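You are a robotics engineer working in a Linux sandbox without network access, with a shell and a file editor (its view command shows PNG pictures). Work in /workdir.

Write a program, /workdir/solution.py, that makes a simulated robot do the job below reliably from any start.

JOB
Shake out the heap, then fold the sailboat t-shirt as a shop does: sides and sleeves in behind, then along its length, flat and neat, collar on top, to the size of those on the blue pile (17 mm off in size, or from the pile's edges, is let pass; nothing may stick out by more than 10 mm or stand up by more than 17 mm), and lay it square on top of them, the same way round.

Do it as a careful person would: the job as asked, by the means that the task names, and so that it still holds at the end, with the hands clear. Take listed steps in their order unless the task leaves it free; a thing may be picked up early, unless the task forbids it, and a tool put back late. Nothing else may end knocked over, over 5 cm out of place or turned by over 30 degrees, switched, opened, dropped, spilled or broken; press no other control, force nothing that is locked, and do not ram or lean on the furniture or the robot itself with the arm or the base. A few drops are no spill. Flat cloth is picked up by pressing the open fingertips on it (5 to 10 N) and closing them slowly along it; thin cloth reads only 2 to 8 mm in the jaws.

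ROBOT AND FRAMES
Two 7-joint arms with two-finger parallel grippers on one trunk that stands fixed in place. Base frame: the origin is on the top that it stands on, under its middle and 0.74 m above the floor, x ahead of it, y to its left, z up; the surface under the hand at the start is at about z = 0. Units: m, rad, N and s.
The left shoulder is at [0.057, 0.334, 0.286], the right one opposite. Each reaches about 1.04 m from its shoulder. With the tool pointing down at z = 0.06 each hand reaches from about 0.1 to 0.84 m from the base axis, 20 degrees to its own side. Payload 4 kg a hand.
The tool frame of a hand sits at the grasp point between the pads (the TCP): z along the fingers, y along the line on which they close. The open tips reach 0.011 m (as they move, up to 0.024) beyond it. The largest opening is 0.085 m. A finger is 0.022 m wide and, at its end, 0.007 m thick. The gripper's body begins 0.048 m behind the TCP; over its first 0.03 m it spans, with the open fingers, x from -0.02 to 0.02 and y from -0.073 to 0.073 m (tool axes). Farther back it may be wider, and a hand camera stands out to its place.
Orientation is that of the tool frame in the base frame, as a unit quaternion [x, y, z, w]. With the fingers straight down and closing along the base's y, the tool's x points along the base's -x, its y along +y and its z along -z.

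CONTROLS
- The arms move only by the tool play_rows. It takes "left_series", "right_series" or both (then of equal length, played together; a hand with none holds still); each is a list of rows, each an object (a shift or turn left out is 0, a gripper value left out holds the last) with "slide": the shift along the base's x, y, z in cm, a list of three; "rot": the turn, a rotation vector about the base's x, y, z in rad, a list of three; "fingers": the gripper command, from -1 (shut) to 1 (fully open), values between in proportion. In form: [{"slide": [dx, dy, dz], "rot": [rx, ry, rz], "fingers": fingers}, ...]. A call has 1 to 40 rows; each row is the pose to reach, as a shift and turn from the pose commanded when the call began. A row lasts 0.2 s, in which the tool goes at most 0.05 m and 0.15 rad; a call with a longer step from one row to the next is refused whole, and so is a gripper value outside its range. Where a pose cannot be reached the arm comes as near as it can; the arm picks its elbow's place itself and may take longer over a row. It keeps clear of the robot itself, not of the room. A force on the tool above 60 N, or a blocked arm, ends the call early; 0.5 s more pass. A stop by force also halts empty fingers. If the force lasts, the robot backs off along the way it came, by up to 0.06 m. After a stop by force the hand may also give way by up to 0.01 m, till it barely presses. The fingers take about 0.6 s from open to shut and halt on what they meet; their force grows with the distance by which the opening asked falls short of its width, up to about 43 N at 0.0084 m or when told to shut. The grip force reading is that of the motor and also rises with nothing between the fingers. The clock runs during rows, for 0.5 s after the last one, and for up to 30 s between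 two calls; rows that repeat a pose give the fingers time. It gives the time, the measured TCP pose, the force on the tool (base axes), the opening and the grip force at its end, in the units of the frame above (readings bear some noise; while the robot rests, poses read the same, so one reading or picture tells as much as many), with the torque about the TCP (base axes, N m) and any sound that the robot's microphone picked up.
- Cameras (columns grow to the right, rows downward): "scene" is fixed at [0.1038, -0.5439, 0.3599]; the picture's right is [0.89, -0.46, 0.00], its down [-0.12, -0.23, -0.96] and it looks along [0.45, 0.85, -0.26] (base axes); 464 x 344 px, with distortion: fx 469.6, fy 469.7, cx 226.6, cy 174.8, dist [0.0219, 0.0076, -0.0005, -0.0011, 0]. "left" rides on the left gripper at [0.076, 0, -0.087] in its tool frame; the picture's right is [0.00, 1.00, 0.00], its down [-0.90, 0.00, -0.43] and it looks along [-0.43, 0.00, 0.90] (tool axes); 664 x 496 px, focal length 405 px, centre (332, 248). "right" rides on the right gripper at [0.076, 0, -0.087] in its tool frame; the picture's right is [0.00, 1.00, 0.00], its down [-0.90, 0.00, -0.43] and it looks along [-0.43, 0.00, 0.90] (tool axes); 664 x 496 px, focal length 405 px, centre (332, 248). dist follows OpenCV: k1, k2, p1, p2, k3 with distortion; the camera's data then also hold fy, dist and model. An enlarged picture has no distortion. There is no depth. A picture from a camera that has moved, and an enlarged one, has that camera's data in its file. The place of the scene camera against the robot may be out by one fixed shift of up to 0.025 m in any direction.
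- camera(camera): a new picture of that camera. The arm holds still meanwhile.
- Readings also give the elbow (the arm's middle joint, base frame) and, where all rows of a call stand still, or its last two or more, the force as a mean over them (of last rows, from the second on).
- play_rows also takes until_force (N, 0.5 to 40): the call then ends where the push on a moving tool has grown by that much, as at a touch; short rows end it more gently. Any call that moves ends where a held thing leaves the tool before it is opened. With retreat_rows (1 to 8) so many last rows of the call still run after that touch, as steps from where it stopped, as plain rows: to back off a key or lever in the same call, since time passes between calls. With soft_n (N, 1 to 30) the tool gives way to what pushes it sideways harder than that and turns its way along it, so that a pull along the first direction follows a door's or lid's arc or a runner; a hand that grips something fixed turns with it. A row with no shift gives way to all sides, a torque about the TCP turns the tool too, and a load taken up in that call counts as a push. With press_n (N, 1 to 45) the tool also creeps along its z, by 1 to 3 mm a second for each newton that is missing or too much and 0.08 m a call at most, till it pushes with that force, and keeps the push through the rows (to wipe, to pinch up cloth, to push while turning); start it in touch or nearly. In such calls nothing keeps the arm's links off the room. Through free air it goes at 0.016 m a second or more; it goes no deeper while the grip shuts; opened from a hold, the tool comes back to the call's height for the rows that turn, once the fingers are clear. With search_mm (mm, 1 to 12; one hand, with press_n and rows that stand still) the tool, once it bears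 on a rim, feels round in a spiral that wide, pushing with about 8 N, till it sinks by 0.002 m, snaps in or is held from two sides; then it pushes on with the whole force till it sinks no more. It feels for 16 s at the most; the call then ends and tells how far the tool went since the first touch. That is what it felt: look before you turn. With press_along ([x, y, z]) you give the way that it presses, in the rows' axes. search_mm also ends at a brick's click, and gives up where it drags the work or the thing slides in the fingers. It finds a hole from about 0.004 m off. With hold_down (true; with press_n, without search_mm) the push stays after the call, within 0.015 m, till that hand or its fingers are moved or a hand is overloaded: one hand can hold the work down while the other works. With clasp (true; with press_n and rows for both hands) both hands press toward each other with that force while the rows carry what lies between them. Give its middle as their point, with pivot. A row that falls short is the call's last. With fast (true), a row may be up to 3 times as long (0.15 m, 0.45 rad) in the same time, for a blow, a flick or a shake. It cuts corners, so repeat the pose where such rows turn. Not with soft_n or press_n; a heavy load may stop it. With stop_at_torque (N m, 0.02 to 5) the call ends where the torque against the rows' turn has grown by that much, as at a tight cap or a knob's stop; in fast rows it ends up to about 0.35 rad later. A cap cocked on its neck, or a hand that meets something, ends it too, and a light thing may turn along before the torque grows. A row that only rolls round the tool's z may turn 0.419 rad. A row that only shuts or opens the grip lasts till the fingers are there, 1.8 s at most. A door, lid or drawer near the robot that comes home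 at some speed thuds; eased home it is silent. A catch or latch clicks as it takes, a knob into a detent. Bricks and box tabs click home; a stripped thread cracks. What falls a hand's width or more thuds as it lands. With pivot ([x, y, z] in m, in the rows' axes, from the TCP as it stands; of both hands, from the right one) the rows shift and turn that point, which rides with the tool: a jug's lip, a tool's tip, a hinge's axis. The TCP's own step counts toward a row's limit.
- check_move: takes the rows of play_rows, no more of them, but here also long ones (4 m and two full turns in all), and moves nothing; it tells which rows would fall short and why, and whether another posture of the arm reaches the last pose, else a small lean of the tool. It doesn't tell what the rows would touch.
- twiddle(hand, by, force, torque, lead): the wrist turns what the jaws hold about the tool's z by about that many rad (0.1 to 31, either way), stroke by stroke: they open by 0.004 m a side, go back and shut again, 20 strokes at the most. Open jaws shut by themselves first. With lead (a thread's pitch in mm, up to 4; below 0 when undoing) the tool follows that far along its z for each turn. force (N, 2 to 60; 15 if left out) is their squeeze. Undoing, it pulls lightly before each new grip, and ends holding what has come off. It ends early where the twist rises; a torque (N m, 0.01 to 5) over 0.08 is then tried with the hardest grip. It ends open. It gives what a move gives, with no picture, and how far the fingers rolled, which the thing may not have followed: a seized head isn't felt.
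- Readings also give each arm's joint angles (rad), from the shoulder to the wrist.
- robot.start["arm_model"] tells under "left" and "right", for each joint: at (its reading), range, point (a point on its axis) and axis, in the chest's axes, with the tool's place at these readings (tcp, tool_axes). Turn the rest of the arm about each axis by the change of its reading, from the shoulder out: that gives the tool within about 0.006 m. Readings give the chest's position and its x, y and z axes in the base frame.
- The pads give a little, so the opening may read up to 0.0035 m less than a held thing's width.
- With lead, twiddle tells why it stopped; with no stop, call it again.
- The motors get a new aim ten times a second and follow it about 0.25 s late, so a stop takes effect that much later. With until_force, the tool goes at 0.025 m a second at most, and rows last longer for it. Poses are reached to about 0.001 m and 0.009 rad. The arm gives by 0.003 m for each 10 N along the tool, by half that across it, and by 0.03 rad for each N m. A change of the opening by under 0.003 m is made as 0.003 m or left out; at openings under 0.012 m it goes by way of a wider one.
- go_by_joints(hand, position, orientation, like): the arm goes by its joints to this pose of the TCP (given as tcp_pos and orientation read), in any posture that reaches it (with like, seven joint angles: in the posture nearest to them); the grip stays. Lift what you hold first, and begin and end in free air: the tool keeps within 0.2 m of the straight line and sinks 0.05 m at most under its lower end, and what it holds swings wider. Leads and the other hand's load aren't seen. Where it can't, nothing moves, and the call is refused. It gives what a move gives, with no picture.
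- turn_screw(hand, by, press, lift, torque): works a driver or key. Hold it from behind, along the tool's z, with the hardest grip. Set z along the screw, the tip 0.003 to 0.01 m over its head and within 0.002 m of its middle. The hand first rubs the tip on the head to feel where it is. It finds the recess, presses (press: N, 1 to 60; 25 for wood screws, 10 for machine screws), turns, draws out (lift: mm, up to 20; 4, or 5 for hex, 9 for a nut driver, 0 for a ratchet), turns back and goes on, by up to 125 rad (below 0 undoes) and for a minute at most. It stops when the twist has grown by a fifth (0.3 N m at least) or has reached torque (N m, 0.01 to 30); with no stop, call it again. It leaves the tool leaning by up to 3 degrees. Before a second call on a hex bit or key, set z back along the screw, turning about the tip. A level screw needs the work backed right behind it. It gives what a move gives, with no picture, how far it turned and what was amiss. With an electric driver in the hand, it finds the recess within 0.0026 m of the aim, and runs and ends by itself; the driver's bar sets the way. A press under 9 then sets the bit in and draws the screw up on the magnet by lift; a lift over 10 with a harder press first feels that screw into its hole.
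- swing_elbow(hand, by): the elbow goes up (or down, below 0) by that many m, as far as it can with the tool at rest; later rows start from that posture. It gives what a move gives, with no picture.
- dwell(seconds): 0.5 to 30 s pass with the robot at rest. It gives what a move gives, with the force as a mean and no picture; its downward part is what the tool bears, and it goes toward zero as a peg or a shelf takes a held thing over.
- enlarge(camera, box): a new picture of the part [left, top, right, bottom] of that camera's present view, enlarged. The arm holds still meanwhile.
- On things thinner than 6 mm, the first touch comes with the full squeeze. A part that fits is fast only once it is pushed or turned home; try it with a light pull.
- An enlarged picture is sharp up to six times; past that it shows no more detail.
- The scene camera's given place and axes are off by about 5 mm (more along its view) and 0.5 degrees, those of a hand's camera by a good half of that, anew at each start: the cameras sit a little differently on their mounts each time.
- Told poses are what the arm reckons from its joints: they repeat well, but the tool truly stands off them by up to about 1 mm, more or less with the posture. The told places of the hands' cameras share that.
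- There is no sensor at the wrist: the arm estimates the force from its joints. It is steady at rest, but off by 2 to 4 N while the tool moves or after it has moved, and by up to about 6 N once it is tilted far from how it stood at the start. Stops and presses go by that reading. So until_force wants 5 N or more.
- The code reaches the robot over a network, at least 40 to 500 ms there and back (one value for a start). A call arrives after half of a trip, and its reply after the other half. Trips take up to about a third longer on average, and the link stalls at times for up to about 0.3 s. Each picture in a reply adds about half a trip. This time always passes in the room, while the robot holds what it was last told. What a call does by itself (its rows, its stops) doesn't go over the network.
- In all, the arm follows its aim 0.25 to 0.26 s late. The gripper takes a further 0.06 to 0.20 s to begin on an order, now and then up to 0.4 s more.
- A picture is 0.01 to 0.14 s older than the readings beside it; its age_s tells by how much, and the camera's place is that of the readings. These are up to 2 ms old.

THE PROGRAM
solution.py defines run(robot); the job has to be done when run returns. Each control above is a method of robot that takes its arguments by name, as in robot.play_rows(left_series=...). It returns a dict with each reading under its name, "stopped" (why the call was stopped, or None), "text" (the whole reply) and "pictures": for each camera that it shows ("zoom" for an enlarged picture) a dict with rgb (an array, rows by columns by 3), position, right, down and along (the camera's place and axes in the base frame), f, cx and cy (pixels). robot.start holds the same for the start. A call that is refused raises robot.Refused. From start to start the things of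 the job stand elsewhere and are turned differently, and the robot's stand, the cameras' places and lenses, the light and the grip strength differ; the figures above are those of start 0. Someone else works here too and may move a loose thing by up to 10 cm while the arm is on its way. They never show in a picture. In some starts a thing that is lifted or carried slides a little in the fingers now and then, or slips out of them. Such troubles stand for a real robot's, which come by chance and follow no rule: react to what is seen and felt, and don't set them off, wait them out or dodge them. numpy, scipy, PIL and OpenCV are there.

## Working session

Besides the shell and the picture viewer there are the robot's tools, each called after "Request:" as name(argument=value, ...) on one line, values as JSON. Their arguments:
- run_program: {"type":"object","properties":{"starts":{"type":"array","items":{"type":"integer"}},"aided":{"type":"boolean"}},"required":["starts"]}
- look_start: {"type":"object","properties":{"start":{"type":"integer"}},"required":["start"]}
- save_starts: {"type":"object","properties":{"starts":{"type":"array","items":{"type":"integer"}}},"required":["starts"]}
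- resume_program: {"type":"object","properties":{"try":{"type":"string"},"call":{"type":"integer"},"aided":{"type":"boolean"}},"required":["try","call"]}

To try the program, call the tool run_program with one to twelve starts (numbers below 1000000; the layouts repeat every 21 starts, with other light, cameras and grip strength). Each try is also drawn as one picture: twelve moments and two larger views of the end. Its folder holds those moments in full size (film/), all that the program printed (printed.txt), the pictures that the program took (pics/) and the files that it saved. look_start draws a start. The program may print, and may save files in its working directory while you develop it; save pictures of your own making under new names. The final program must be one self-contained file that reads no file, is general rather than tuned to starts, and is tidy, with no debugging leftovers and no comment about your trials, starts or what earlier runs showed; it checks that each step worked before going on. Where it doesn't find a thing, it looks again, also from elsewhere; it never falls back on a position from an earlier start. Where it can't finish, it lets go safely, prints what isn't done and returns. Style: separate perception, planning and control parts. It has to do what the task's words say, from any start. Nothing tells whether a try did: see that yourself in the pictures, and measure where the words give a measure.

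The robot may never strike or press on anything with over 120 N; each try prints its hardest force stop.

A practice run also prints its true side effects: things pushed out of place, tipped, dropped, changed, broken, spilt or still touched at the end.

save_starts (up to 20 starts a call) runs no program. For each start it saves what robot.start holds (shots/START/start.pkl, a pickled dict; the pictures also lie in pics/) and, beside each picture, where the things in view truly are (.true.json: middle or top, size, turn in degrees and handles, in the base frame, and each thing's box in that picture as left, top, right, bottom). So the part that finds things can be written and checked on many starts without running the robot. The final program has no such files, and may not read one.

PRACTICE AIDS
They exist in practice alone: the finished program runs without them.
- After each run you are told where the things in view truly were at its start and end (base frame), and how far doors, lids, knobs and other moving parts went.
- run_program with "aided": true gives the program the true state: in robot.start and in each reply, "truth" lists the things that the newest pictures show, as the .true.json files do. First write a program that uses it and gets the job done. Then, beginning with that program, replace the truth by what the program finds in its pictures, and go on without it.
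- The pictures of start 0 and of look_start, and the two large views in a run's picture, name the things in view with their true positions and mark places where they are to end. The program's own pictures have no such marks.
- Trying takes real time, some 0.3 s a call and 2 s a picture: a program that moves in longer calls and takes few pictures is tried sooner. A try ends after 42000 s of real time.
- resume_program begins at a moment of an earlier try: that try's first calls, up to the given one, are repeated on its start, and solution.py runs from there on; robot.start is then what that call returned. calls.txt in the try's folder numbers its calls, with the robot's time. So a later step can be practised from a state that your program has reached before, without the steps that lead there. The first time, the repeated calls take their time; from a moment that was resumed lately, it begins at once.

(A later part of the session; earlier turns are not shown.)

```bash
cd /workdir; cat src/b_perception.py
```

```text
# ----------------------------------------------------------------------------
# Perception
#
# Pictures are redrawn as maps seen from straight above, and colours are read
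# as log ratios against the table's wood, which takes out light and colour cast.
# ----------------------------------------------------------------------------

CELL = 0.002
MAP_ORIGIN = np.array([-0.06, -0.76])
MAP_SIZE = (540, 760)
BLUE_GREY, BLUE_CLOTH, BLUE_DEEP = 0.27, 0.68, 0.97
RELIEF_BIAS, ROUNDED_EDGE, SHADED_RIM = 0.003, 0.011, 0.006
SHIRT_WIDTH, SHIRT_LENGTH = 0.32, 0.44


def to_cell(xy):
    return (np.asarray(xy)[..., :2] - MAP_ORIGIN) / CELL


def to_world(cell):
    return np.asarray(cell) * CELL + MAP_ORIGIN


def disc(radius):
    n = 2 * int(round(radius / CELL)) + 1
    return cv2.getStructuringElement(cv2.MORPH_ELLIPSE, (n, n))


def opened(mask, radius):
    return cv2.morphologyEx(mask.astype(np.uint8), cv2.MORPH_OPEN, disc(radius)) > 0


def closed(mask, radius):
    return cv2.morphologyEx(mask.astype(np.uint8), cv2.MORPH_CLOSE, disc(radius)) > 0


def grown(mask, radius):
    return cv2.dilate(mask.astype(np.uint8), disc(radius)) > 0


def largest_part(mask):
    count, labels, sizes, _ = cv2.connectedComponentsWithStats(mask.astype(np.uint8), connectivity=4)
    if count < 2:
        return np.zeros(mask.shape, bool)
    return labels == 1 + np.argmax(sizes[1:, cv2.CC_STAT_AREA])


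def polygon_mask(points):
    mask = np.zeros(MAP_SIZE[::-1], np.uint8)
    cv2.fillPoly(mask, [np.round(to_cell(points) * 16).astype(np.int32)], 1, shift=4)
    return mask > 0


def area_of(mask):
    return mask.sum() * CELL ** 2


def points_of(mask):
    return to_world(np.argwhere(mask)[:, ::-1])


def outline_of(mask):
    """The outer border of a mask, counterclockwise."""
    contours, _ = cv2.findContours(mask.astype(np.uint8), cv2.RETR_EXTERNAL, cv2.CHAIN_APPROX_NONE)
    contour = max(contours, key=cv2.contourArea)
    return to_world(contour[::1 if cv2.contourArea(contour, True) > 0 else -1, 0])


def read_map(values, xy):
    """A map's values at points, interpolated."""
    cell = to_cell(xy)
    return ndimage.map_coordinates(values.astype(np.float32, copy=False), [cell[..., 1], cell[..., 0]], order=1)


def clear_of_fingers(x, y):
    """Whether a hand camera's ray (right and down, per unit depth) passes the open fingers."""
    return (y < 0.16) | ((np.abs(x) < 0.28) & (y < 0.55))


class View:
    """A hand camera's picture: blueness, greenness and brightness against the table."""

    def __init__(self, picture):
        self.f, self.centre = picture["f"], np.array([picture["cx"], picture["cy"]])
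        self.place = np.array(picture["position"], float)
        self.axes = np.array([picture["right"], picture["down"], picture["along"]], float)
        self.lens = np.array([[self.f, 0, self.centre[0]], [0, picture.get("fy", self.f), self.centre[1]], [0, 0, 1]])
        rgb = np.asarray(picture["rgb"], np.float32)
        if picture.get("dist") is not None:
            rgb = cv2.undistort(rgb, self.lens, np.array(picture["dist"], float))
        red, green, blue = cv2.split(np.log(cv2.GaussianBlur(rgb, (0, 0), 0.8) + 1))
        rows, columns = np.indices(red.shape)
        free = clear_of_fingers((columns - self.centre[0]) / self.f, (rows - self.centre[1]) / self.f)
        self.layers = np.dstack([blue - red, green - 0.6 * red - 0.4 * blue, green, free]).astype(np.float32)
        weave = (red + green + blue - cv2.GaussianBlur(red + green + blue, (0, 0), 5)) / 3
        self.weave = free * weave / np.sqrt(cv2.GaussianBlur(weave ** 2, (0, 0), 5) + 2e-5)

    def wood_colour(self):
        """The colour of the table between the arms, or None if too little of it shows."""
        blue, green, bright, seen = self.from_above()
        near = seen & polygon_mask(np.array([[0.07, -0.25], [0.33, -0.25], [0.33, 0.25], [0.07, 0.25]]))
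        if area_of(near) < 0.02:
            return None
        near &= blue < np.percentile(blue[near], 10) + 0.15
        return np.array([np.median(layer[near]) for layer in (blue, green, bright)], np.float32)

    def balance(self, wood):
        self.layers[:, :, :3] -= wood
        return self

    def redrawn(self, layers, origin, cell, size, height):
        plane = np.column_stack([[cell, 0, 0], [0, cell, 0], np.r_[origin, height] - self.place])
        return cv2.warpPerspective(layers, self.lens @ self.axes @ plane, size, flags=cv2.INTER_LINEAR | cv2.WARP_INVERSE_MAP)

    def from_above(self, height=0.0):
        """Maps of blueness, greenness, brightness and what is in view, for a level plane."""
        step = self.f * CELL / (self.place[2] - height)
        layers = cv2.GaussianBlur(self.layers, (0, 0), 0.35 * step) if step > 1.8 else self.layers
        blue, green, bright, seen = cv2.split(self.redrawn(layers, MAP_ORIGIN, CELL, MAP_SIZE, height))
        return blue, green, bright, seen > 0.99

    def cast(self, xy, height, onto=0.0):
        """Where points at a height appear in the map of another plane."""
        return self.place[:2] + (xy - self.place[:2]) * (self.place[2] - onto) / (self.place[2] - height)


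class Table:
    """The table top: its edges, and which of them have a wall behind."""

    def __init__(self, views):
        votes = {kind: np.zeros(MAP_SIZE[::-1], np.int16) for kind in ("wood", "cloth", "grey", "other")}
        for view in views:
            blue, green, _, seen = view.from_above()
            wood = (blue < BLUE_GREY) & (cv2.GaussianBlur(green, (0, 0), 2) > -0.028)
            grey = (blue >= BLUE_GREY) & (blue < BLUE_CLOTH)
            cloth = blue >= BLUE_CLOTH
            for kind, mask in (("wood", wood), ("cloth", cloth), ("grey", grey), ("other", ~(wood | grey | cloth))):
                votes[kind] += mask & seen
        wood = opened(votes["wood"] > votes["other"], 0.012)
        top = largest_part(wood | grown(opened(votes["cloth"] > 0, 0.012), 0.01)) & wood
        if area_of(top) < 0.1:
            raise Failure("the table was not found")
        hull = cv2.convexHull(to_cell(outline_of(closed(top, 0.03) | top)).astype(np.float32))
        hull = cv2.convexHull(np.vstack([hull[:, 0], to_cell(points_of(top)[::50])]).astype(np.float32))
        self.corners = to_world(cv2.approxPolyDP(hull, 0.006 / CELL, True)[:, 0].astype(float))
        self.mask = polygon_mask(self.corners)
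        edges, walls = [], []
        for a, b in zip(self.corners, np.roll(self.corners, -1, 0)):
            outward = -left_of(unit(b - a))
            edges.append(np.r_[outward, outward @ a])
            beyond = np.linspace(a, b, 40) + 0.04 * outward
            grey, other = (read_map(votes[kind], beyond).sum() for kind in ("grey", "other"))
            if np.linalg.norm(b - a) > 0.3 and outward[0] > -0.5 and grey > 2 * other + 15:
                walls.append(edges[-1])
        self.edges, self.walls = np.array(edges), np.array(walls).reshape(-1, 3)

    def inside(self, xy):
        """Distance of points from the nearest edge, negative off the table."""
        return np.min(self.edges[:, 2] - xy[..., :2] @ self.edges[:, :2].T, axis=-1)


class Box:
    """A rectangle in the plane with a collar end: x runs across it and y towards the collar."""

    def __init__(self, centre, angle, width, length, height=0.0):
        self.centre, self.angle = np.asarray(centre, float), angle
        self.width, self.length, self.height = width, length, height
        self.up = along(angle)
        self.right = -left_of(self.up)

    def at(self, x, y):
        return self.centre + np.multiply.outer(x, self.right) + np.multiply.outer(y, self.up)

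    def local(self, xy):
        d = np.asarray(xy)[..., :2] - self.centre
        return np.stack([d @ self.right, d @ self.up], -1)

    def shifted(self, shift):
        return Box(self.centre + shift, self.angle, self.width, self.length, self.height)

    def corners(self, margin=0.0):
        x, y = self.width / 2 + margin, self.length / 2 + margin
        return self.at(np.array([x, -x, -x, x]), np.array([y, y, -y, -y]))

    def distance(self, xy):
        """Distance of points from the rectangle, negative within it."""
        d = np.abs(self.local(xy)) - [self.width / 2, self.length / 2]
        return np.linalg.norm(np.maximum(d, 0), axis=-1) + np.minimum(d.max(-1), 0)


def fit_box(mask, near_angle):
    """The rectangle round a folded shirt, with its axis midway between the two long sides."""
    border, angle = outline_of(mask), near_angle
    for _ in range(3):
        box = Box(border.mean(0), angle, 0, 0)
        x, y = box.local(border).T
        middle = np.abs(y - (y.max() + y.min()) / 2) < 0.33 * np.ptp(y)
        slopes = [np.polyfit(y[middle & side], x[middle & side], 1)[0] for side in (x < 0, x > 0)]
        angle -= np.arctan(np.mean(slopes))
    box = Box(box.centre, angle, 0, 0)
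    local = box.local(border)
    low, high = local.min(0) - CELL / 2, local.max(0) + CELL / 2
    return Box(box.at(*(low + high) / 2), angle, *(high - low))


def relief(views, places):
    """The surface's height at places, from where the weave matches in two views; NaN where it does not."""
    origin, cell, heights = places.min(0) - 0.01, 0.001, np.arange(0.0, 0.11, 0.001)
    columns, rows = np.round((places - origin) / cell).astype(int).T
    size = (int(columns.max()) + 10, int(rows.max()) + 10)
    matches = []
    for height in heights:
        a, b = (view.redrawn(view.weave, origin, cell, size, height) for view in views)
        ab, aa, bb = (cv2.GaussianBlur(product, (0, 0), 4)[rows, columns] for product in (a * b, a * a, b * b))
        matches.append(ab / np.sqrt(aa * bb + 1e-3))
    best, found = np.max(matches, axis=0), heights[np.argmax(matches, axis=0)]
    rival = np.where(np.abs(heights[:, None] - found) > 0.008, matches, 0.0).max(0)
    return np.where((best > 0.6) & (best > rival + 0.12), found, np.nan)


def pile_top(view, height):
    """The pale shirt on top of the pile, and whether all of it is in view."""
    blue, _, bright, seen = view.from_above(height)
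    pale = seen & (blue > BLUE_CLOTH) & (blue < BLUE_DEEP)
    core = largest_part(opened(pale, 0.012))
    if area_of(core) < 0.008:
        return core, False
    edge = seen & (blue > 0.45) & (blue < BLUE_DEEP) & (bright > np.median(bright[core]) - 0.4)
    top = ndimage.binary_fill_holes(largest_part(opened(edge & grown(core, 0.012), 0.004)))
    return top, bool(seen[grown(top, 0.006)].all())


def fit_pile(views):
    """The pile as a Box, from two views of it from above; None if they do not show it whole."""
    top, whole = pile_top(views[0], 0.03)
    if not whole or area_of(top) < 0.02:
        return None
    heights = relief(views, points_of(~grown(~top, 0.025))[::7])
    if np.isfinite(heights).mean() < 0.2:
        return None
    height = float(np.nanmedian(heights)) + RELIEF_BIAS
    top, _ = pile_top(views[0], height - ROUNDED_EDGE)
    _, sides, degrees = cv2.minAreaRect(to_cell(outline_of(top)).astype(np.float32))
    box = fit_box(top, np.radians(degrees + (90 if sides[0] < sides[1] else 0)))
    y = box.local(points_of(top))[:, 1]
    collar_ahead = np.sum(y > box.length / 2 - 0.02) < np.sum(y < 0.02 - box.length / 2)
    return Box(box.centre, wrap(box.angle + (0 if collar_ahead else np.pi)),
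               box.width + SHADED_RIM, box.length + SHADED_RIM, height)


class Cloth:
    """The shirt as one view shows it: its silhouette on a level plane, and its print."""

    def __init__(self, view, table, pile, height=0.004):
        self.height = height
        self.blue, green, self.bright, seen = view.from_above(height)
        behind_pile = np.zeros_like(seen)
        if height < pile.height:
            rim = pile.corners(0.019)
            shadow = np.vstack([view.cast(rim, z, height) for z in (0.0, pile.height)])
            behind_pile = polygon_mask(cv2.convexHull(shadow.astype(np.float32))[:, 0])
        self.seen = seen.copy()
        seen &= grown(table.mask, 0.05)
        deep = seen & (self.blue > BLUE_DEEP)
        core = opened(deep & ~behind_pile, 0.008) | opened(deep, 0.024)
        level = np.median(self.bright[core]) if core.any() else 0.0
        over_pile = opened(deep & (self.bright > level - 0.45), 0.006)
        plain = seen & (self.blue > 0.6) & ~behind_pile | over_pile & behind_pile if height < pile.height else deep
        vivid = seen & ((green < -0.15) | ((self.blue < -0.4) & (green > 0.08)))
        body = opened(plain | vivid & grown(core, 0.04), 0.002) & (grown(core, 0.04) | behind_pile)
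        body = largest_part(opened(closed(body, 0.006), 0.003))
        self.mask = ndimage.binary_fill_holes(body)
        self.print = opened(self.mask & vivid, 0.002)
        self.area = area_of(self.mask)
        self.found = self.area > 0.008
        self.face_up = area_of(self.print) > 0.0004
        self.whole = False
        if self.found:
            self.whole = bool(self.seen[grown(self.mask, 0.006)].all())
            self.outline = outline_of(self.mask)
            self.centre = points_of(self.mask).mean(0)

    def edge(self, start, direction, farthest=0.4):
        """How far the cloth reaches from a point on it in a direction."""
        steps = np.arange(0, farthest, 0.001)
        off = np.flatnonzero(read_map(self.mask, start + steps[:, None] * direction) < 0.5)
        return steps[off[0]] if len(off) else farthest

    def inside_edge(self, start, direction, inset):
        """The point that lies inset from the cloth's edge, on the way from start in a direction."""
        return start + (self.edge(start, direction) - inset) * direction

    def reaches(self, frame, side, heights):
        """How far the cloth reaches from a frame's middle line to one side, at heights along it."""
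        return np.array([self.edge(frame.at(0.0, y), side * frame.right) for y in heights])

    def changes(self, view, place):
        """Round a place: the share of the cloth that a close view no longer shows, and of the bare top now covered."""
        blue, _, _, seen = view.from_above(self.height)
        near = seen & polygon_mask(place + 0.04 * along(np.arange(12) * np.pi / 6).T)
        cloth, bare = near & ~grown(~self.mask, 0.006), near & ~grown(self.mask, 0.006)
        return (blue[cloth] < 0.6).sum() / (cloth.sum() + 10), (blue[bare] > BLUE_DEEP).sum() / (bare.sum() + 10)


def footprint(cloths):
    """What lies on the table in all views, without the parts that only stand in the way of one."""
    mask = np.ones(MAP_SIZE[::-1], bool)
    for cloth in cloths:
        mask &= cloth.mask | ~cloth.seen
    return largest_part(opened(mask & np.any([cloth.mask for cloth in cloths], axis=0), 0.004))


def far_ends(mask):
    """The two points of a shape that lie farthest apart."""
    border = outline_of(mask)
    distances = np.linalg.norm(border[:, None] - border, axis=-1)
    return border[list(np.unravel_index(np.argmax(distances), distances.shape))]


def spot_near(mask, point, inset):
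    """The middle of the cloth around a point of its border, moved to lie inset from that point."""
    cloth = points_of(mask)
    middle = cloth[np.linalg.norm(cloth - point, axis=1) < 0.05].mean(0)
    return point + inset * unit(middle - point)


def corner_of(cloth, direction, inset):
    """The point of the cloth that lies farthest in a direction, moved inwards by inset."""
    reach = cloth.outline @ unit(direction)
    return cloth.outline[reach > reach.max() - 0.002].mean(0) - inset * unit(direction)


def find_hem(cloth):
    """A straight edge as wide as the shirt, with square corners: those corners and the way from it into the cloth."""
    found = []
    for angle in np.radians(np.arange(0, 360, 10)):
        up = along(angle)
        right, left = (corner_of(cloth, side * left_of(up) - up, 0.0) for side in (-1, 1))
        width = np.linalg.norm(right - left)
        frame = Box((right + left) / 2, bearing(left_of(right - left)), 0, 0)
        if abs(wrap(frame.angle - angle)) > 0.15 or not SHIRT_WIDTH - 0.06 < width < SHIRT_WIDTH + 0.03:
            continue
        hem = [cloth.edge(frame.at(x, 0.05), -frame.up) - 0.05 for x in np.linspace(-0.11, 0.11, 9)]
        sides = np.array([cloth.reaches(frame, side, (0.04, 0.07, 0.1)) for side in (1, -1)]) - width / 2
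        found.append((np.abs(hem).mean() + 0.5 * np.abs(sides).mean(), frame))
    misfit, frame = min(found, key=lambda item: item[0], default=(1.0, None))
    if misfit > 0.031:
        return None
    return [corner_of(cloth, side * frame.right - frame.up, 0.008) for side in (1, -1)], frame.up


def fit_body(cloth, near_angle, straight=0.19):
    """A shirt that lies flat, as a Box from hem to collar; its sides are straight up to that far from the hem."""
    angle = near_angle
    for _ in range(4):
        frame = Box(cloth.centre, angle, 0, 0)
        x, y = frame.local(cloth.outline).T
        hem = np.median(y[(np.abs(x) < 0.07) & (y < 0)])
        heights = hem + np.linspace(0.03, straight, 17)
        right, left = (cloth.reaches(frame, side, heights) for side in (1, -1))
        angle -= np.arctan(stats.theilslopes((right - left) / 2, heights)[0])
    middle = np.median(right - left) / 2
    top = y[np.abs(x - middle) < 0.08].max()
    return Box(frame.at(middle, (hem + top) / 2), frame.angle, np.median(right + left), top - hem + CELL)


def lies_flat(cloth, body):
    """Whether the silhouette is that of the whole body, with the collar in the middle."""
    shoulders = [cloth.edge(body.at(x, 0.0), body.up) - body.length / 2 for x in (-0.11, 0.11)]
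    chest = [cloth.reaches(body, side, (0.0, 0.06, 0.12)).min() for side in (1, -1)]
    return (abs(body.width - SHIRT_WIDTH) < 0.02 and abs(body.length - SHIRT_LENGTH) < 0.022
            and min(shoulders) > -0.06 and abs(shoulders[0] - shoulders[1]) < 0.022 and min(chest) > 0.14)


class Stack:
    """The shirt on the pile, from two views: how far its edges lie beyond the pile's, and how high its parts stand."""

    def __init__(self, views, table, pile):
        self.cloth = Cloth(views[0], table, pile, pile.height + 0.017)
        if not self.cloth.found:
            raise Failure("the shirt was not seen on the pile")
        x, y = pile.local(self.cloth.outline).T
        self.overhang = np.array([x.max(), -x.min(), y.max(), -y.min()]) - np.repeat([pile.width, pile.length], 2) / 2
        self.places = points_of(~grown(~self.cloth.mask, 0.008))[::3]
        heights = relief(views, self.places)
        self.places, heights = self.places[np.isfinite(heights)], heights[np.isfinite(heights)]
        near = spatial.cKDTree(self.places).query(self.places, 12)[1]
        self.top = np.median(heights)
        self.rise = np.median(heights[near], axis=1) - self.top

    def bumps(self, least):
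        """The highest place that rises by more than least, and the next one a hand's width from it."""
        high = self.places[np.argsort(-self.rise)[:np.sum(self.rise > least)]]
        return [*high[:1], *high[np.linalg.norm(high - high[:1], axis=1) > 0.11][:1]]

    def faults(self):
        """What is amiss, in words."""
        size = self.overhang.reshape(2, 2).sum(1)
        checks = {"the print is not on top": not self.cloth.face_up,
                  "it is not the size of the pile": np.abs(size).max() > 0.017,
                  "it is not square on the pile": np.abs(self.overhang).max() > 0.017,
                  "a part of it stands up": self.rise.max() > 0.017}
        return [fault for fault, found in checks.items() if found]
```

```bash
cd /workdir; ls runs/018_start314; for s in 314 313 302; do echo == $s; grep -n -A40 PACKET runs/018_start$s/log.txt | cut -c1-420; done
```

```text
calls.txt
film
film.png
log.txt
pics
printed.txt
solution.py
== 314
265:PACKET [-0.004 -0.153] 0.03378932023110259 0.17539018639441697 0.22532199963983707
266-#212 check_move n=16 {} real=5 t=None
267-#213 play_rows n=16 {} real=17 t=392.1 l:[0.418, -0.219, 0.078] w=0.0452 g=0.0 F=[-1.4, 1.0, -0.3] q=[0.8, 1.0, 0.0, 1.1, -0.4, 1.0, 0.4] e=[0.29, 0.08, 0.53] r:[0.315, -0.109, 0.078] w=0.0452 g=0.0 F=[2.8, -1.9, 1.4] q=[0.9, 0.7, -0.2, 1.9, 0.6, 1.1, -2.3] e=[0.22, -0.11, 0.61]
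268-#214 check_move n=20 {} real=2 t=None
269-PLAN 214 0.0 {'left': (array([ 0.415, -0.225,  0.004, -1.02 ,  0.177,  0.285]), array([ 0.355,  0.172,  0.054, -0.8  ,  0.226,  0.13 ]), np.float64(0.69)), 'right': (array([ 0.321, -0.12 ,  0.004, -0.62 , -0.222,  0.527]), array([ 0.248,  0.249,  0.054, -0.4  , -0.375, -0.271]), np.float64(0.53))}
270-#215 camera n=0 {'camera': 'left'} real=2 t=None
271-#216 camera n=0 {'camera': 'right'} real=4 t=None
272-HOVER [0.096 0.    0.171 0.   ]
273-#217 check_move n=2 {} real=3 t=None
274-#218 play_rows n=2 {} real=48 t=395.1 l:[0.418, -0.22, 0.034] w=0.0452 g=0.0 F=[-2.6, -0.5, 1.0] q=[0.8, 1.0, 0.0, 1.1, -0.4, 0.9, 0.4] e=[0.3, 0.06, 0.5] r:[0.315, -0.109, 0.033] w=0.0452 g=0.1 F=[2.4, -0.1, 0.6] q=[1.0, 0.8, -0.2, 1.9, 0.7, 1.0, -2.3] e=[0.23, -0.08, 0.58]
275-#219 play_rows n=9 {'press_n': 8.5, 'press_along': [0, 0, -1]} real=232 t=397.7 l:[0.412, -0.225, 0.029] w=0.0187 g=0.9 F=[1.2, 3.9, 9.2] q=[0.9, 1.0, 0.0, 1.1, -0.4, 0.9, 0.4] e=[0.3, 0.06, 0.5] r:[0.309, -0.115, 0.03] w=0.0183 g=1.2 F=[7.0, 5.8, 10.3] q=[1.0, 0.8, -0.2, 2.0, 0.7, 0.9, -2.4] e=[0.23, -0.08, 0.58]
276-#220 play_rows n=2 {} real=103 t=398.9 l:[0.404, -0.231, 0.029] w=0.0008 g=26.3 F=[1.2, 2.2, 12.2] q=[0.9, 1.0, -0.0, 1.2, -0.4, 0.9, 0.4] e=[0.3, 0.06, 0.5] r:[0.303, -0.125, 0.028] w=0.0000 g=18.5 F=[3.9, 2.4, 5.4] q=[1.0, 0.8, -0.2, 2.0, 0.7, 0.9, -2.4] e=[0.23, -0.08, 0.58]
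277-JAWS 0.8/26 0.0/18
278-#221 check_move n=4 {} real=29 t=None
279-#222 play_rows n=4 {} real=123 t=401.5 r:[0.314, -0.11, 0.057] w=0.0452 g=0.1 F=[3.0, -0.9, -1.1] q=[1.2, 0.7, 0.1, 2.0, 0.5, 0.9, -2.1] e=[0.18, -0.07, 0.6]
280-#223 check_move n=2 {} real=11 t=None
281-#224 play_rows n=2 {} real=41 t=403.0 r:[0.315, -0.109, 0.033] w=0.0452 g=0.0 F=[2.2, -2.0, 0.0] q=[1.2, 0.8, 0.1, 2.0, 0.5, 0.9, -2.1] e=[0.18, -0.06, 0.58]
282-#225 play_rows n=9 {'press_n': 11.5, 'press_along': [0, 0, -1]} real=96 t=405.6 r:[0.311, -0.114, 0.029] w=0.0191 g=2.1 F=[5.9, 5.9, 12.6] q=[1.2, 0.8, 0.1, 2.0, 0.5, 0.8, -2.1] e=[0.18, -0.06, 0.58]
283-#226 play_rows n=2 {} real=40 t=406.8 r:[0.304, -0.126, 0.027] w=0.0000 g=19.8 F=[3.1, 1.9, 4.9] q=[1.2, 0.8, 0.1, 2.0, 0.5, 0.8, -2.1] e=[0.18, -0.06, 0.58]
284-JAWS 0.0/20
285-HELD 0.8/26 0.0/20
286-#227 play_rows n=5 {} real=57 t=408.6 l:[0.389, -0.231, 0.081] w=0.0402 g=0.0 F=[-1.3, 0.2, 0.4] q=[0.9, 0.9, 0.0, 1.2, -0.4, 1.0, 0.3] e=[0.28, 0.07, 0.54] r:[0.284, -0.126, 0.081] w=0.0402 g=0.0 F=[2.1, -1.3, 0.1] q=[1.2, 0.6, 0.1, 2.0, 0.5, 0.9, -2.1] e=[0.15, -0.1, 0.62]
287-DID False 227 21:01:30
288-#228 check_move n=19 {} real=1 t=None
289-#229 play_rows n=19 {} real=17 t=414.4 l:[0.398, 0.099, 0.194] w=0.0850 g=0.0 F=[-2.2, -1.0, -1.5] q=[0.8, 0.4, 0.3, 1.8, -0.1, 1.0, 0.1] e=[0.17, 0.22, 0.68] r:[0.421, -0.206, 0.373] w=0.0850 g=0.0 F=[-0.6, -0.7, -1.0] q=[0.6, 0.4, 0.3, 1.2, 0.0, 1.9, -1.3] e=[0.21, -0.24, 0.67]
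290-#230 dwell n=0 {'seconds': 0.5} real=5 t=415.7
291-#231 enlarge n=0 {'camera': 'right', 'box': [104, 15, 509, 317]} real=2 t=None
292-STATE see {'centre': [0.271, -0.26, 0.015], 'corners': [[0.284, -0.141, 0.007], [0.143, -0.254, 0.014], [0.245, -0.384, 0.009], [0.391, -0.259, 0.01]], 'top_z': 0.049, 'own_corners': [[0.204, -0.334, 0.011], [0.187, -0.305, 0.01], [0.25, -0.221, 0.014], [0.321, -0.312, 0.011]], 'lies_open': 0.24, 'neck': [0.178, -0.323, 0.004]}
293-SEEN 231 True 0.0343 True
294-#232 check_move n=8 {} real=5 t=None
295-#233 play_rows n=8 {} real=9 t=420.5 l:[0.297, -0.136, 0.074] w=0.0452 g=0.0 F=[-2.3, 0.3, 1.3] q=[1.2, 0.7, 0.2, 1.8, -0.2, 0.5, -0.3] e=[0.16, 0.09, 0.62] r:[0.395, -0.245, 0.074] w=0.0452 g=0.1 F=[-1.0, -2.7, 0.4] q=[0.4, 0.5, 0.2, 2.1, -0.1, 0.6, -1.2] e=[0.26, -0.25, 0.65]
296-#234 check_move n=17 {} real=1 t=None
297-PLAN 234 4.0 {'left': (array([ 0.299, -0.14 ,  0.004, -0.62 , -0.1  ,  0.182]), array([ 0.231,  0.225,  0.054, -0.4  ,  0.351,  0.382]), np.float64(0.5)), 'right': (array([ 0.393, -0.246,  0.004, -1.02 ,  0.077,  0.047]), array([ 0.338,  0.147,  0.054, -0.8  ,  0.209, -0.042]), np.float64(0.21))}
298-#235 camera n=0 {'camera': 'left'} real=2 t=None
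299-#236 camera n=0 {'camera': 'right'} real=2 t=None
300-HOVER [0.19  0.    0.143 0.   ]
301-#237 check_move n=2 {} real=1 t=None
302-#238 play_rows n=2 {} real=20 t=423.5 l:[0.298, -0.136, 0.029] w=0.0452 g=0.2 F=[-0.8, 1.4, 1.1] q=[1.2, 0.7, 0.1, 1.8, -0.2, 0.4, -0.3] e=[0.17, 0.06, 0.59] r:[0.394, -0.244, 0.028] w=0.0456 g=0.7 F=[0.0, 0.0, 4.4] q=[0.4, 0.6, 0.2, 2.1, -0.2, 0.5, -1.1] e=[0.29, -0.24, 0.62]
303-#239 play_rows n=9 {'press_n': 8.5, 'press_along': [0, 0, -1]} real=79 t=426.2 l:[0.29, -0.147, 0.029] w=0.0183 g=0.5 F=[-2.6, 3.2, 10.9] q=[1.2, 0.8, 0.1, 1.8, -0.2, 0.4, -0.3] e=[0.17, 0.06, 0.59] r:[0.384, -0.25, 0.03] w=0.0187 g=0.4 F=[0.3, 0.2, 9.8] q=[0.4, 0.6, 0.2, 2.1, -0.2, 0.5, -1.1] e=[0.29, -0.24, 0.63]
304-#240 play_rows n=2 {} real=34 t=427.4 l:[0.286, -0.155, 0.029] w=0.0027 g=10.4 F=[0.1, 1.8, 9.5] q=[1.2, 0.8, 0.2, 1.8, -0.2, 0.4, -0.3] e=[0.16, 0.06, 0.59] r:[0.377, -0.255, 0.031] w=0.0000 g=20.2 F=[2.0, 1.7, 8.0] q=[0.4, 0.6, 0.2, 2.2, -0.2, 0.5, -1.1] e=[0.29, -0.25, 0.63]
305-JAWS 2.7/10 0.0/20
== 313
190:PACKET [-0.001 -0.159] 0.06662471997947828 0.19187652947058997 0.23046055366752802
191-#143 check_move n=17 {} real=2 t=None
192-#144 play_rows n=17 {} real=13 t=222.6 l:[0.419, -0.132, 0.078] w=0.0454 g=0.0 F=[-1.4, -1.7, -0.8] q=[0.5, 0.9, -0.3, 1.3, -0.1, 0.9, 0.7] e=[0.34, 0.16, 0.55] r:[0.303, -0.024, 0.079] w=0.0454 g=0.0 F=[0.2, 1.3, -0.1] q=[0.8, 0.7, -0.4, 1.7, 0.4, 1.0, 1.5] e=[0.26, -0.14, 0.61]
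193-#145 swing_elbow n=0 {'hand': 'left', 'by': 0.029809277101174963} real=4 t=223.8 l:[0.418, -0.132, 0.078] w=0.0454 g=0.1 F=[-2.2, -1.2, 1.1] q=[0.6, 0.9, -0.2, 1.3, -0.3, 0.9, 0.8] e=[0.32, 0.14, 0.55] !! left hand out of reach, approached as far as the arm can: row 1
194-#146 swing_elbow n=0 {'hand': 'right', 'by': 0.0281765779156997} real=4 t=224.9 r:[0.303, -0.024, 0.079] w=0.0454 g=0.1 F=[-0.7, 0.4, -1.0] q=[0.9, 0.7, -0.2, 1.8, 0.4, 1.0, 1.6] e=[0.24, -0.13, 0.61] !! right hand out of reach, approached as far as the arm can: row 1
195-#147 check_move n=23 {} real=1 t=None
196-PLAN 147 2.0 {'left': (array([ 0.415, -0.14 ,  0.004, -1.341,  0.241,  0.287]), array([0.199, 0.327, 0.054, 0.096, 0.359, 0.319]), np.float64(0.43)), 'right': (array([ 0.304, -0.031,  0.004,  2.9  , -0.001,  0.309]), array([ 0.095,  0.246,  0.054,  4.338, -0.241, -0.281]), np.float64(0.34))}
197-#148 camera n=0 {'camera': 'left'} real=1 t=None
198-#149 camera n=0 {'camera': 'right'} real=2 t=None
199-HOVER [0.067 0.    0.04  0.   ]
200-#150 check_move n=2 {} real=1 t=None
201-#151 play_rows n=2 {} real=18 t=226.4 l:[0.419, -0.133, 0.035] w=0.0454 g=0.3 F=[-1.5, -2.0, 0.8] q=[0.6, 0.9, -0.2, 1.4, -0.3, 0.8, 0.8] e=[0.34, 0.14, 0.53] r:[0.303, -0.024, 0.033] w=0.0454 g=0.0 F=[-0.7, 1.6, 0.4] q=[0.9, 0.8, -0.2, 1.8, 0.4, 0.9, 1.6] e=[0.25, -0.1, 0.58]
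202-#152 play_rows n=9 {'press_n': 8.5, 'press_along': [0, 0, -1]} real=96 t=228.8 l:[0.413, -0.136, 0.029] w=0.0191 g=1.3 F=[3.5, 0.5, 9.8] q=[0.6, 0.9, -0.2, 1.4, -0.3, 0.8, 0.8] e=[0.34, 0.13, 0.53] r:[0.302, -0.032, 0.028] w=0.0176 g=1.9 F=[1.2, 6.1, 11.1] q=[0.9, 0.8, -0.2, 1.8, 0.4, 0.9, 1.6] e=[0.25, -0.1, 0.59]
203-#153 play_rows n=2 {} real=53 t=229.7 l:[0.401, -0.139, 0.029] w=0.0000 g=17.6 F=[0.1, -2.2, 9.5] q=[0.6, 0.9, -0.2, 1.4, -0.3, 0.8, 0.8] e=[0.34, 0.13, 0.53] r:[0.3, -0.044, 0.029] w=0.0043 g=12.2 F=[0.7, 1.5, 11.1] q=[0.9, 0.8, -0.2, 1.8, 0.4, 0.9, 1.6] e=[0.25, -0.11, 0.59]
204-JAWS 0.0/18 4.3/12
205-#154 check_move n=4 {} real=5 t=None
206-#155 play_rows n=4 {} real=71 t=231.2 l:[0.416, -0.132, 0.052] w=0.0457 g=0.0 F=[-0.7, -1.3, 0.0] q=[0.6, 0.9, -0.2, 1.4, -0.3, 0.9, 0.8] e=[0.34, 0.14, 0.54]
207-#156 check_move n=2 {} real=3 t=None
208-#157 play_rows n=2 {} real=41 t=232.2 l:[0.419, -0.133, 0.033] w=0.0457 g=0.0 F=[-0.8, -2.0, 0.7] q=[0.6, 1.0, -0.2, 1.4, -0.3, 0.9, 0.8] e=[0.34, 0.14, 0.53]
209-#158 play_rows n=9 {'press_n': 11.5, 'press_along': [0, 0, -1]} real=101 t=234.6 l:[0.415, -0.136, 0.028] w=0.0194 g=2.2 F=[4.3, 2.5, 15.0] q=[0.6, 1.0, -0.2, 1.4, -0.3, 0.8, 0.8] e=[0.34, 0.13, 0.53]
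210-#159 play_rows n=2 {} real=49 t=235.6 l:[0.402, -0.14, 0.026] w=0.0000 g=17.9 F=[0.6, -1.7, 11.3] q=[0.6, 0.9, -0.2, 1.4, -0.3, 0.8, 0.8] e=[0.34, 0.13, 0.53]
211-JAWS 0.0/18
212-HELD 0.0/18 3.6/22
213-#160 play_rows n=5 {} real=104 t=237.2 l:[0.388, -0.133, 0.076] w=0.0400 g=0.1 F=[-0.8, -1.9, 0.5] q=[0.6, 0.8, -0.2, 1.4, -0.3, 0.9, 0.8] e=[0.32, 0.15, 0.56] r:[0.294, -0.053, 0.082] w=0.0403 g=0.1 F=[-1.1, 1.0, -1.6] q=[0.9, 0.6, -0.2, 1.9, 0.4, 1.0, 1.6] e=[0.23, -0.14, 0.62]
214-DID False 160 20:30:58
215-#161 check_move n=17 {} real=8 t=None
216-#162 play_rows n=17 {} real=17 t=242.1 l:[0.393, 0.396, 0.194] w=0.0853 g=0.0 F=[-0.7, -1.8, -1.4] q=[0.1, 0.2, 0.4, 2.0, -0.1, 0.9, 0.1] e=[0.15, 0.32, 0.7] r:[0.398, -0.191, 0.349] w=0.0850 g=0.0 F=[0.7, 2.3, -2.1] q=[0.1, 0.4, -0.1, 1.3, -0.2, 1.8, 2.4] e=[0.23, -0.32, 0.67]
217-#163 dwell n=0 {'seconds': 0.5} real=4 t=243.2
218-#164 enlarge n=0 {'camera': 'right', 'box': [118, 14, 558, 343]} real=1 t=None
219-STATE see {'centre': [0.274, -0.166, 0.016], 'corners': [[0.283, -0.044, 0.01], [0.136, -0.2, 0.019], [0.26, -0.297, 0.014], [0.375, -0.149, 0.008]], 'top_z': 0.045, 'own_corners': [[0.238, -0.252, 0.015], [0.202, -0.209, 0.009], [0.228, -0.121, 0.023], [0.364, -0.2, 0.02]], 'lies_open': 0.26, 'neck': [0.184, -0.253, 0.002]}
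220-SEEN 164 True 0.0366 True
221-#165 check_move n=23 {} real=2 t=None
222-#166 play_rows n=23 {} real=16 t=249.9 l:[0.45, 0.027, 0.186] w=0.0454 g=0.0 F=[0.3, -1.7, -1.2] q=[0.7, 0.7, 0.2, 1.3, -0.2, 1.4, -0.5] e=[0.27, 0.16, 0.61] r:[0.298, -0.055, 0.157] w=0.0446 g=0.0 F=[-0.3, 0.7, 0.0] q=[1.2, 0.5, 0.3, 1.8, 0.1, 1.0, -0.9] e=[0.13, -0.16, 0.66]
223-#167 check_move n=16 {} real=0 t=None
224-#168 play_rows n=16 {} real=13 t=253.9 l:[0.386, -0.169, 0.078] w=0.0454 g=0.0 F=[-2.3, -2.2, -0.1] q=[0.7, 0.9, -0.2, 1.2, -0.2, 1.0, 0.6] e=[0.32, 0.12, 0.54] r:[0.287, -0.037, 0.079] w=0.0446 g=0.0 F=[-0.6, 1.1, -1.1] q=[1.4, 0.7, 0.4, 1.9, 0.1, 0.9, -1.3] e=[0.12, -0.08, 0.62]
225-#169 swing_elbow n=0 {'hand': 'right', 'by': 0.025582249439261445} real=2 t=254.9 r:[0.287, -0.036, 0.079] w=0.0446 g=0.1 F=[-0.3, 0.5, -0.8] q=[1.3, 0.7, 0.3, 1.9, 0.1, 0.9, -1.4] e=[0.13, -0.08, 0.62] !! right hand out of reach, approached as far as the arm can: row 1
226-#170 check_move n=21 {} real=1 t=None
227-PLAN 170 2.0 {'left': (array([ 0.38 , -0.174,  0.004, -1.341,  0.258,  0.214]), array([0.228, 0.288, 0.054, 0.096, 0.359, 0.319]), np.float64(0.65)), 'right': (array([ 0.291, -0.043,  0.004, -0.241, -0.11 ,  0.336]), array([ 0.106,  0.231,  0.054,  1.196,  0.183, -0.105]), np.float64(0.34))}
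228-#171 camera n=0 {'camera': 'left'} real=1 t=None
229-#172 camera n=0 {'camera': 'right'} real=2 t=None
230-HOVER [0.038 0.    0.131 0.   ]
== 302
185:PACKET [ 0.003 -0.172] 0.034731471343310893 0.17747442790044535 0.2217975835880924
186-#138 check_move n=18 {} real=3 t=None
187-#139 play_rows n=18 {} real=14 t=233.6 l:[0.376, -0.053, 0.078] w=0.0452 g=0.1 F=[-2.1, -0.4, -0.1] q=[0.6, 0.8, -0.3, 1.5, -0.1, 1.0, 0.5] e=[0.32, 0.17, 0.58] r:[0.346, -0.213, 0.079] w=0.0452 g=0.1 F=[1.1, -0.7, -0.2] q=[0.4, 0.5, 0.4, 2.1, -0.6, 0.8, -1.9] e=[0.26, -0.25, 0.65]
188-#140 swing_elbow n=0 {'hand': 'left', 'by': 0.024957294257748158} real=3 t=234.5 l:[0.377, -0.053, 0.079] w=0.0452 g=0.0 F=[-1.8, -0.6, -0.2] q=[0.6, 0.8, -0.3, 1.5, -0.1, 1.0, 0.5] e=[0.32, 0.17, 0.58] !! left hand out of reach, approached as far as the arm can: row 1
189-#141 swing_elbow n=0 {'hand': 'right', 'by': 0.024702672075023507} real=3 t=235.4 r:[0.346, -0.213, 0.079] w=0.0452 g=0.0 F=[1.2, -0.6, -0.2] q=[0.4, 0.5, 0.4, 2.1, -0.6, 0.8, -1.9] e=[0.26, -0.25, 0.65] !! right hand out of reach, approached as far as the arm can: row 1
190-#142 check_move n=26 {} real=1 t=None
191-PLAN 142 2.0 {'left': (array([ 0.371, -0.055,  0.004, -1.212,  0.281,  0.105]), array([ 0.417,  0.307,  0.056,  0.579, -0.012,  0.4  ]), np.float64(0.4)), 'right': (array([ 0.342, -0.208,  0.004, -2.312,  0.221, -0.202]), array([ 0.549,  0.312,  0.056, -0.521, -0.012, -0.45 ]), np.float64(0.49))}
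192-#143 camera n=0 {'camera': 'left'} real=1 t=None
193-#144 camera n=0 {'camera': 'right'} real=2 t=None
194-HOVER [0.268 0.    0.002 0.   ]
195-#145 check_move n=2 {} real=1 t=None
196-#146 play_rows n=2 {} real=19 t=237.1 l:[0.377, -0.054, 0.034] w=0.0452 g=0.0 F=[-0.4, -0.2, -1.1] q=[0.6, 0.9, -0.2, 1.5, -0.1, 0.9, 0.6] e=[0.33, 0.16, 0.55] r:[0.347, -0.212, 0.033] w=0.0452 g=0.1 F=[0.5, -0.7, 0.7] q=[0.4, 0.7, 0.3, 2.2, -0.7, 0.7, -1.8] e=[0.3, -0.24, 0.62]
197-#147 play_rows n=9 {'press_n': 8.5, 'press_along': [0, 0, -1]} real=106 t=239.5 l:[0.37, -0.058, 0.027] w=0.0180 g=1.4 F=[3.8, 1.7, 10.4] q=[0.6, 0.9, -0.2, 1.5, -0.1, 0.9, 0.5] e=[0.33, 0.15, 0.55] r:[0.34, -0.204, 0.028] w=0.0184 g=0.6 F=[3.8, -4.0, 7.9] q=[0.4, 0.7, 0.3, 2.2, -0.7, 0.6, -1.8] e=[0.3, -0.24, 0.62]
198-#148 play_rows n=3 {} real=77 t=241.1 l:[0.357, -0.063, 0.029] w=0.0044 g=25.2 F=[0.2, -1.3, 10.0] q=[0.6, 0.9, -0.2, 1.6, -0.1, 0.8, 0.5] e=[0.33, 0.15, 0.56] r:[0.331, -0.197, 0.028] w=0.0000 g=33.6 F=[0.5, -1.3, 4.9] q=[0.4, 0.7, 0.3, 2.2, -0.7, 0.6, -1.8] e=[0.3, -0.24, 0.62]
199-JAWS 4.4/25 0.0/34
200-#149 check_move n=5 {} real=5 t=None
201-#150 play_rows n=5 {} real=79 t=242.8 r:[0.347, -0.213, 0.056] w=0.0452 g=0.0 F=[0.8, -2.3, -0.8] q=[0.4, 0.6, 0.3, 2.2, -0.6, 0.7, -1.9] e=[0.28, -0.24, 0.64]
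202-#151 check_move n=2 {} real=5 t=None
203-#152 play_rows n=2 {} real=53 t=243.9 r:[0.347, -0.212, 0.034] w=0.0452 g=0.1 F=[0.6, -0.2, 0.6] q=[0.4, 0.6, 0.3, 2.2, -0.7, 0.7, -1.8] e=[0.3, -0.24, 0.62]
204-#153 play_rows n=9 {'press_n': 11.5, 'press_along': [0, 0, -1]} real=142 t=246.3 r:[0.343, -0.207, 0.027] w=0.0184 g=2.6 F=[6.8, -9.2, 17.5] q=[0.4, 0.7, 0.3, 2.2, -0.7, 0.6, -1.8] e=[0.3, -0.24, 0.62]
205-#154 play_rows n=3 {} real=70 t=247.7 r:[0.331, -0.198, 0.025] w=0.0000 g=29.5 F=[1.8, -2.9, 2.0] q=[0.4, 0.7, 0.3, 2.2, -0.7, 0.6, -1.8] e=[0.3, -0.23, 0.62]
206-JAWS 0.0/30
207-HELD 4.4/25 0.0/30
208-#155 play_rows n=5 {} real=45 t=249.3 l:[0.349, -0.063, 0.082] w=0.0404 g=0.1 F=[0.0, -0.4, -3.1] q=[0.6, 0.8, -0.2, 1.6, -0.1, 0.9, 0.5] e=[0.3, 0.16, 0.59] r:[0.323, -0.191, 0.084] w=0.0400 g=0.0 F=[1.0, -1.6, -1.5] q=[0.5, 0.5, 0.4, 2.2, -0.6, 0.8, -2.0] e=[0.24, -0.24, 0.66]
209-DID False 155 20:45:41
210-#156 check_move n=20 {} real=4 t=None
211-#157 play_rows n=20 {} real=16 t=254.1 l:[0.273, -0.066, 0.416] w=0.0853 g=0.1 F=[-1.0, -0.6, -0.9] q=[0.5, 0.3, -0.5, 1.2, -0.1, 1.5, 1.0] e=[0.16, 0.28, 0.69] r:[0.394, -0.397, 0.194] w=0.0853 g=0.1 F=[0.9, -0.4, 0.6] q=[-0.0, 0.2, 0.2, 2.0, -0.1, 0.9, 0.1] e=[0.15, -0.34, 0.7]
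212-#158 dwell n=0 {'seconds': 0.5} real=4 t=255.2
213-#159 enlarge n=0 {'camera': 'left', 'box': [124, 11, 530, 314]} real=1 t=None
214-STATE see {'centre': [0.236, -0.108, 0.015], 'corners': [[0.154, -0.008, 0.022], [0.12, -0.16, 0.023], [0.306, -0.196, 0.006], [0.346, -0.054, 0.011]], 'top_z': 0.047, 'own_corners': [[0.146, -0.1, 0.015], [0.153, -0.075, 0.014], [0.229, -0.079, 0.02], [0.22, -0.153, 0.02]], 'lies_open': 0.24, 'neck': [0.138, -0.066, 0.005]}
215-SEEN 159 True 0.0342 True
216-#160 check_move n=17 {} real=3 t=None
217-#161 play_rows n=17 {} real=12 t=260.2 l:[0.36, -0.058, 0.079] w=0.0452 g=0.0 F=[-1.0, -0.1, -1.3] q=[0.5, 0.8, -0.3, 1.5, -0.1, 1.0, 0.8] e=[0.32, 0.18, 0.58] r:[0.323, -0.199, 0.078] w=0.0452 g=0.1 F=[1.1, -1.8, -0.6] q=[0.5, 0.5, 0.3, 2.1, -0.4, 0.8, -1.8] e=[0.25, -0.23, 0.65]
218-#162 swing_elbow n=0 {'hand': 'left', 'by': 0.028360921883423523} real=4 t=261.3 l:[0.36, -0.057, 0.078] w=0.0452 g=0.1 F=[-1.1, -0.3, -1.0] q=[0.6, 0.8, -0.2, 1.5, -0.2, 1.0, 0.9] e=[0.31, 0.16, 0.58] !! left hand out of reach, approached as far as the arm can: row 1
219-#163 check_move n=25 {} real=1 t=None
220-PLAN 163 0.0 {'left': (array([ 0.355, -0.06 ,  0.004, -1.562,  0.299,  0.115]), array([ 0.418,  0.289,  0.056,  0.229, -0.153,  0.541]), np.float64(0.6)), 'right': (array([ 0.318, -0.196,  0.004, -1.962,  0.277, -0.114]), array([ 0.55 ,  0.283,  0.056, -0.171, -0.436, -0.024]), np.float64(0.44))}
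221-#164 camera n=0 {'camera': 'left'} real=1 t=None
222-#165 camera n=0 {'camera': 'right'} real=2 t=None
223-HOVER [0.187 0.    0.005 0.   ]
224-#166 check_move n=2 {} real=1 t=None
225-#167 play_rows n=2 {} real=28 t=262.9 l:[0.361, -0.057, 0.034] w=0.0452 g=0.1 F=[0.1, 0.6, -1.3] q=[0.6, 0.9, -0.2, 1.6, -0.2, 0.9, 0.9] e=[0.33, 0.15, 0.56] r:[0.324, -0.199, 0.033] w=0.0452 g=0.2 F=[0.2, -1.5, 0.6] q=[0.5, 0.6, 0.3, 2.2, -0.5, 0.7, -1.7] e=[0.29, -0.22, 0.62]
```

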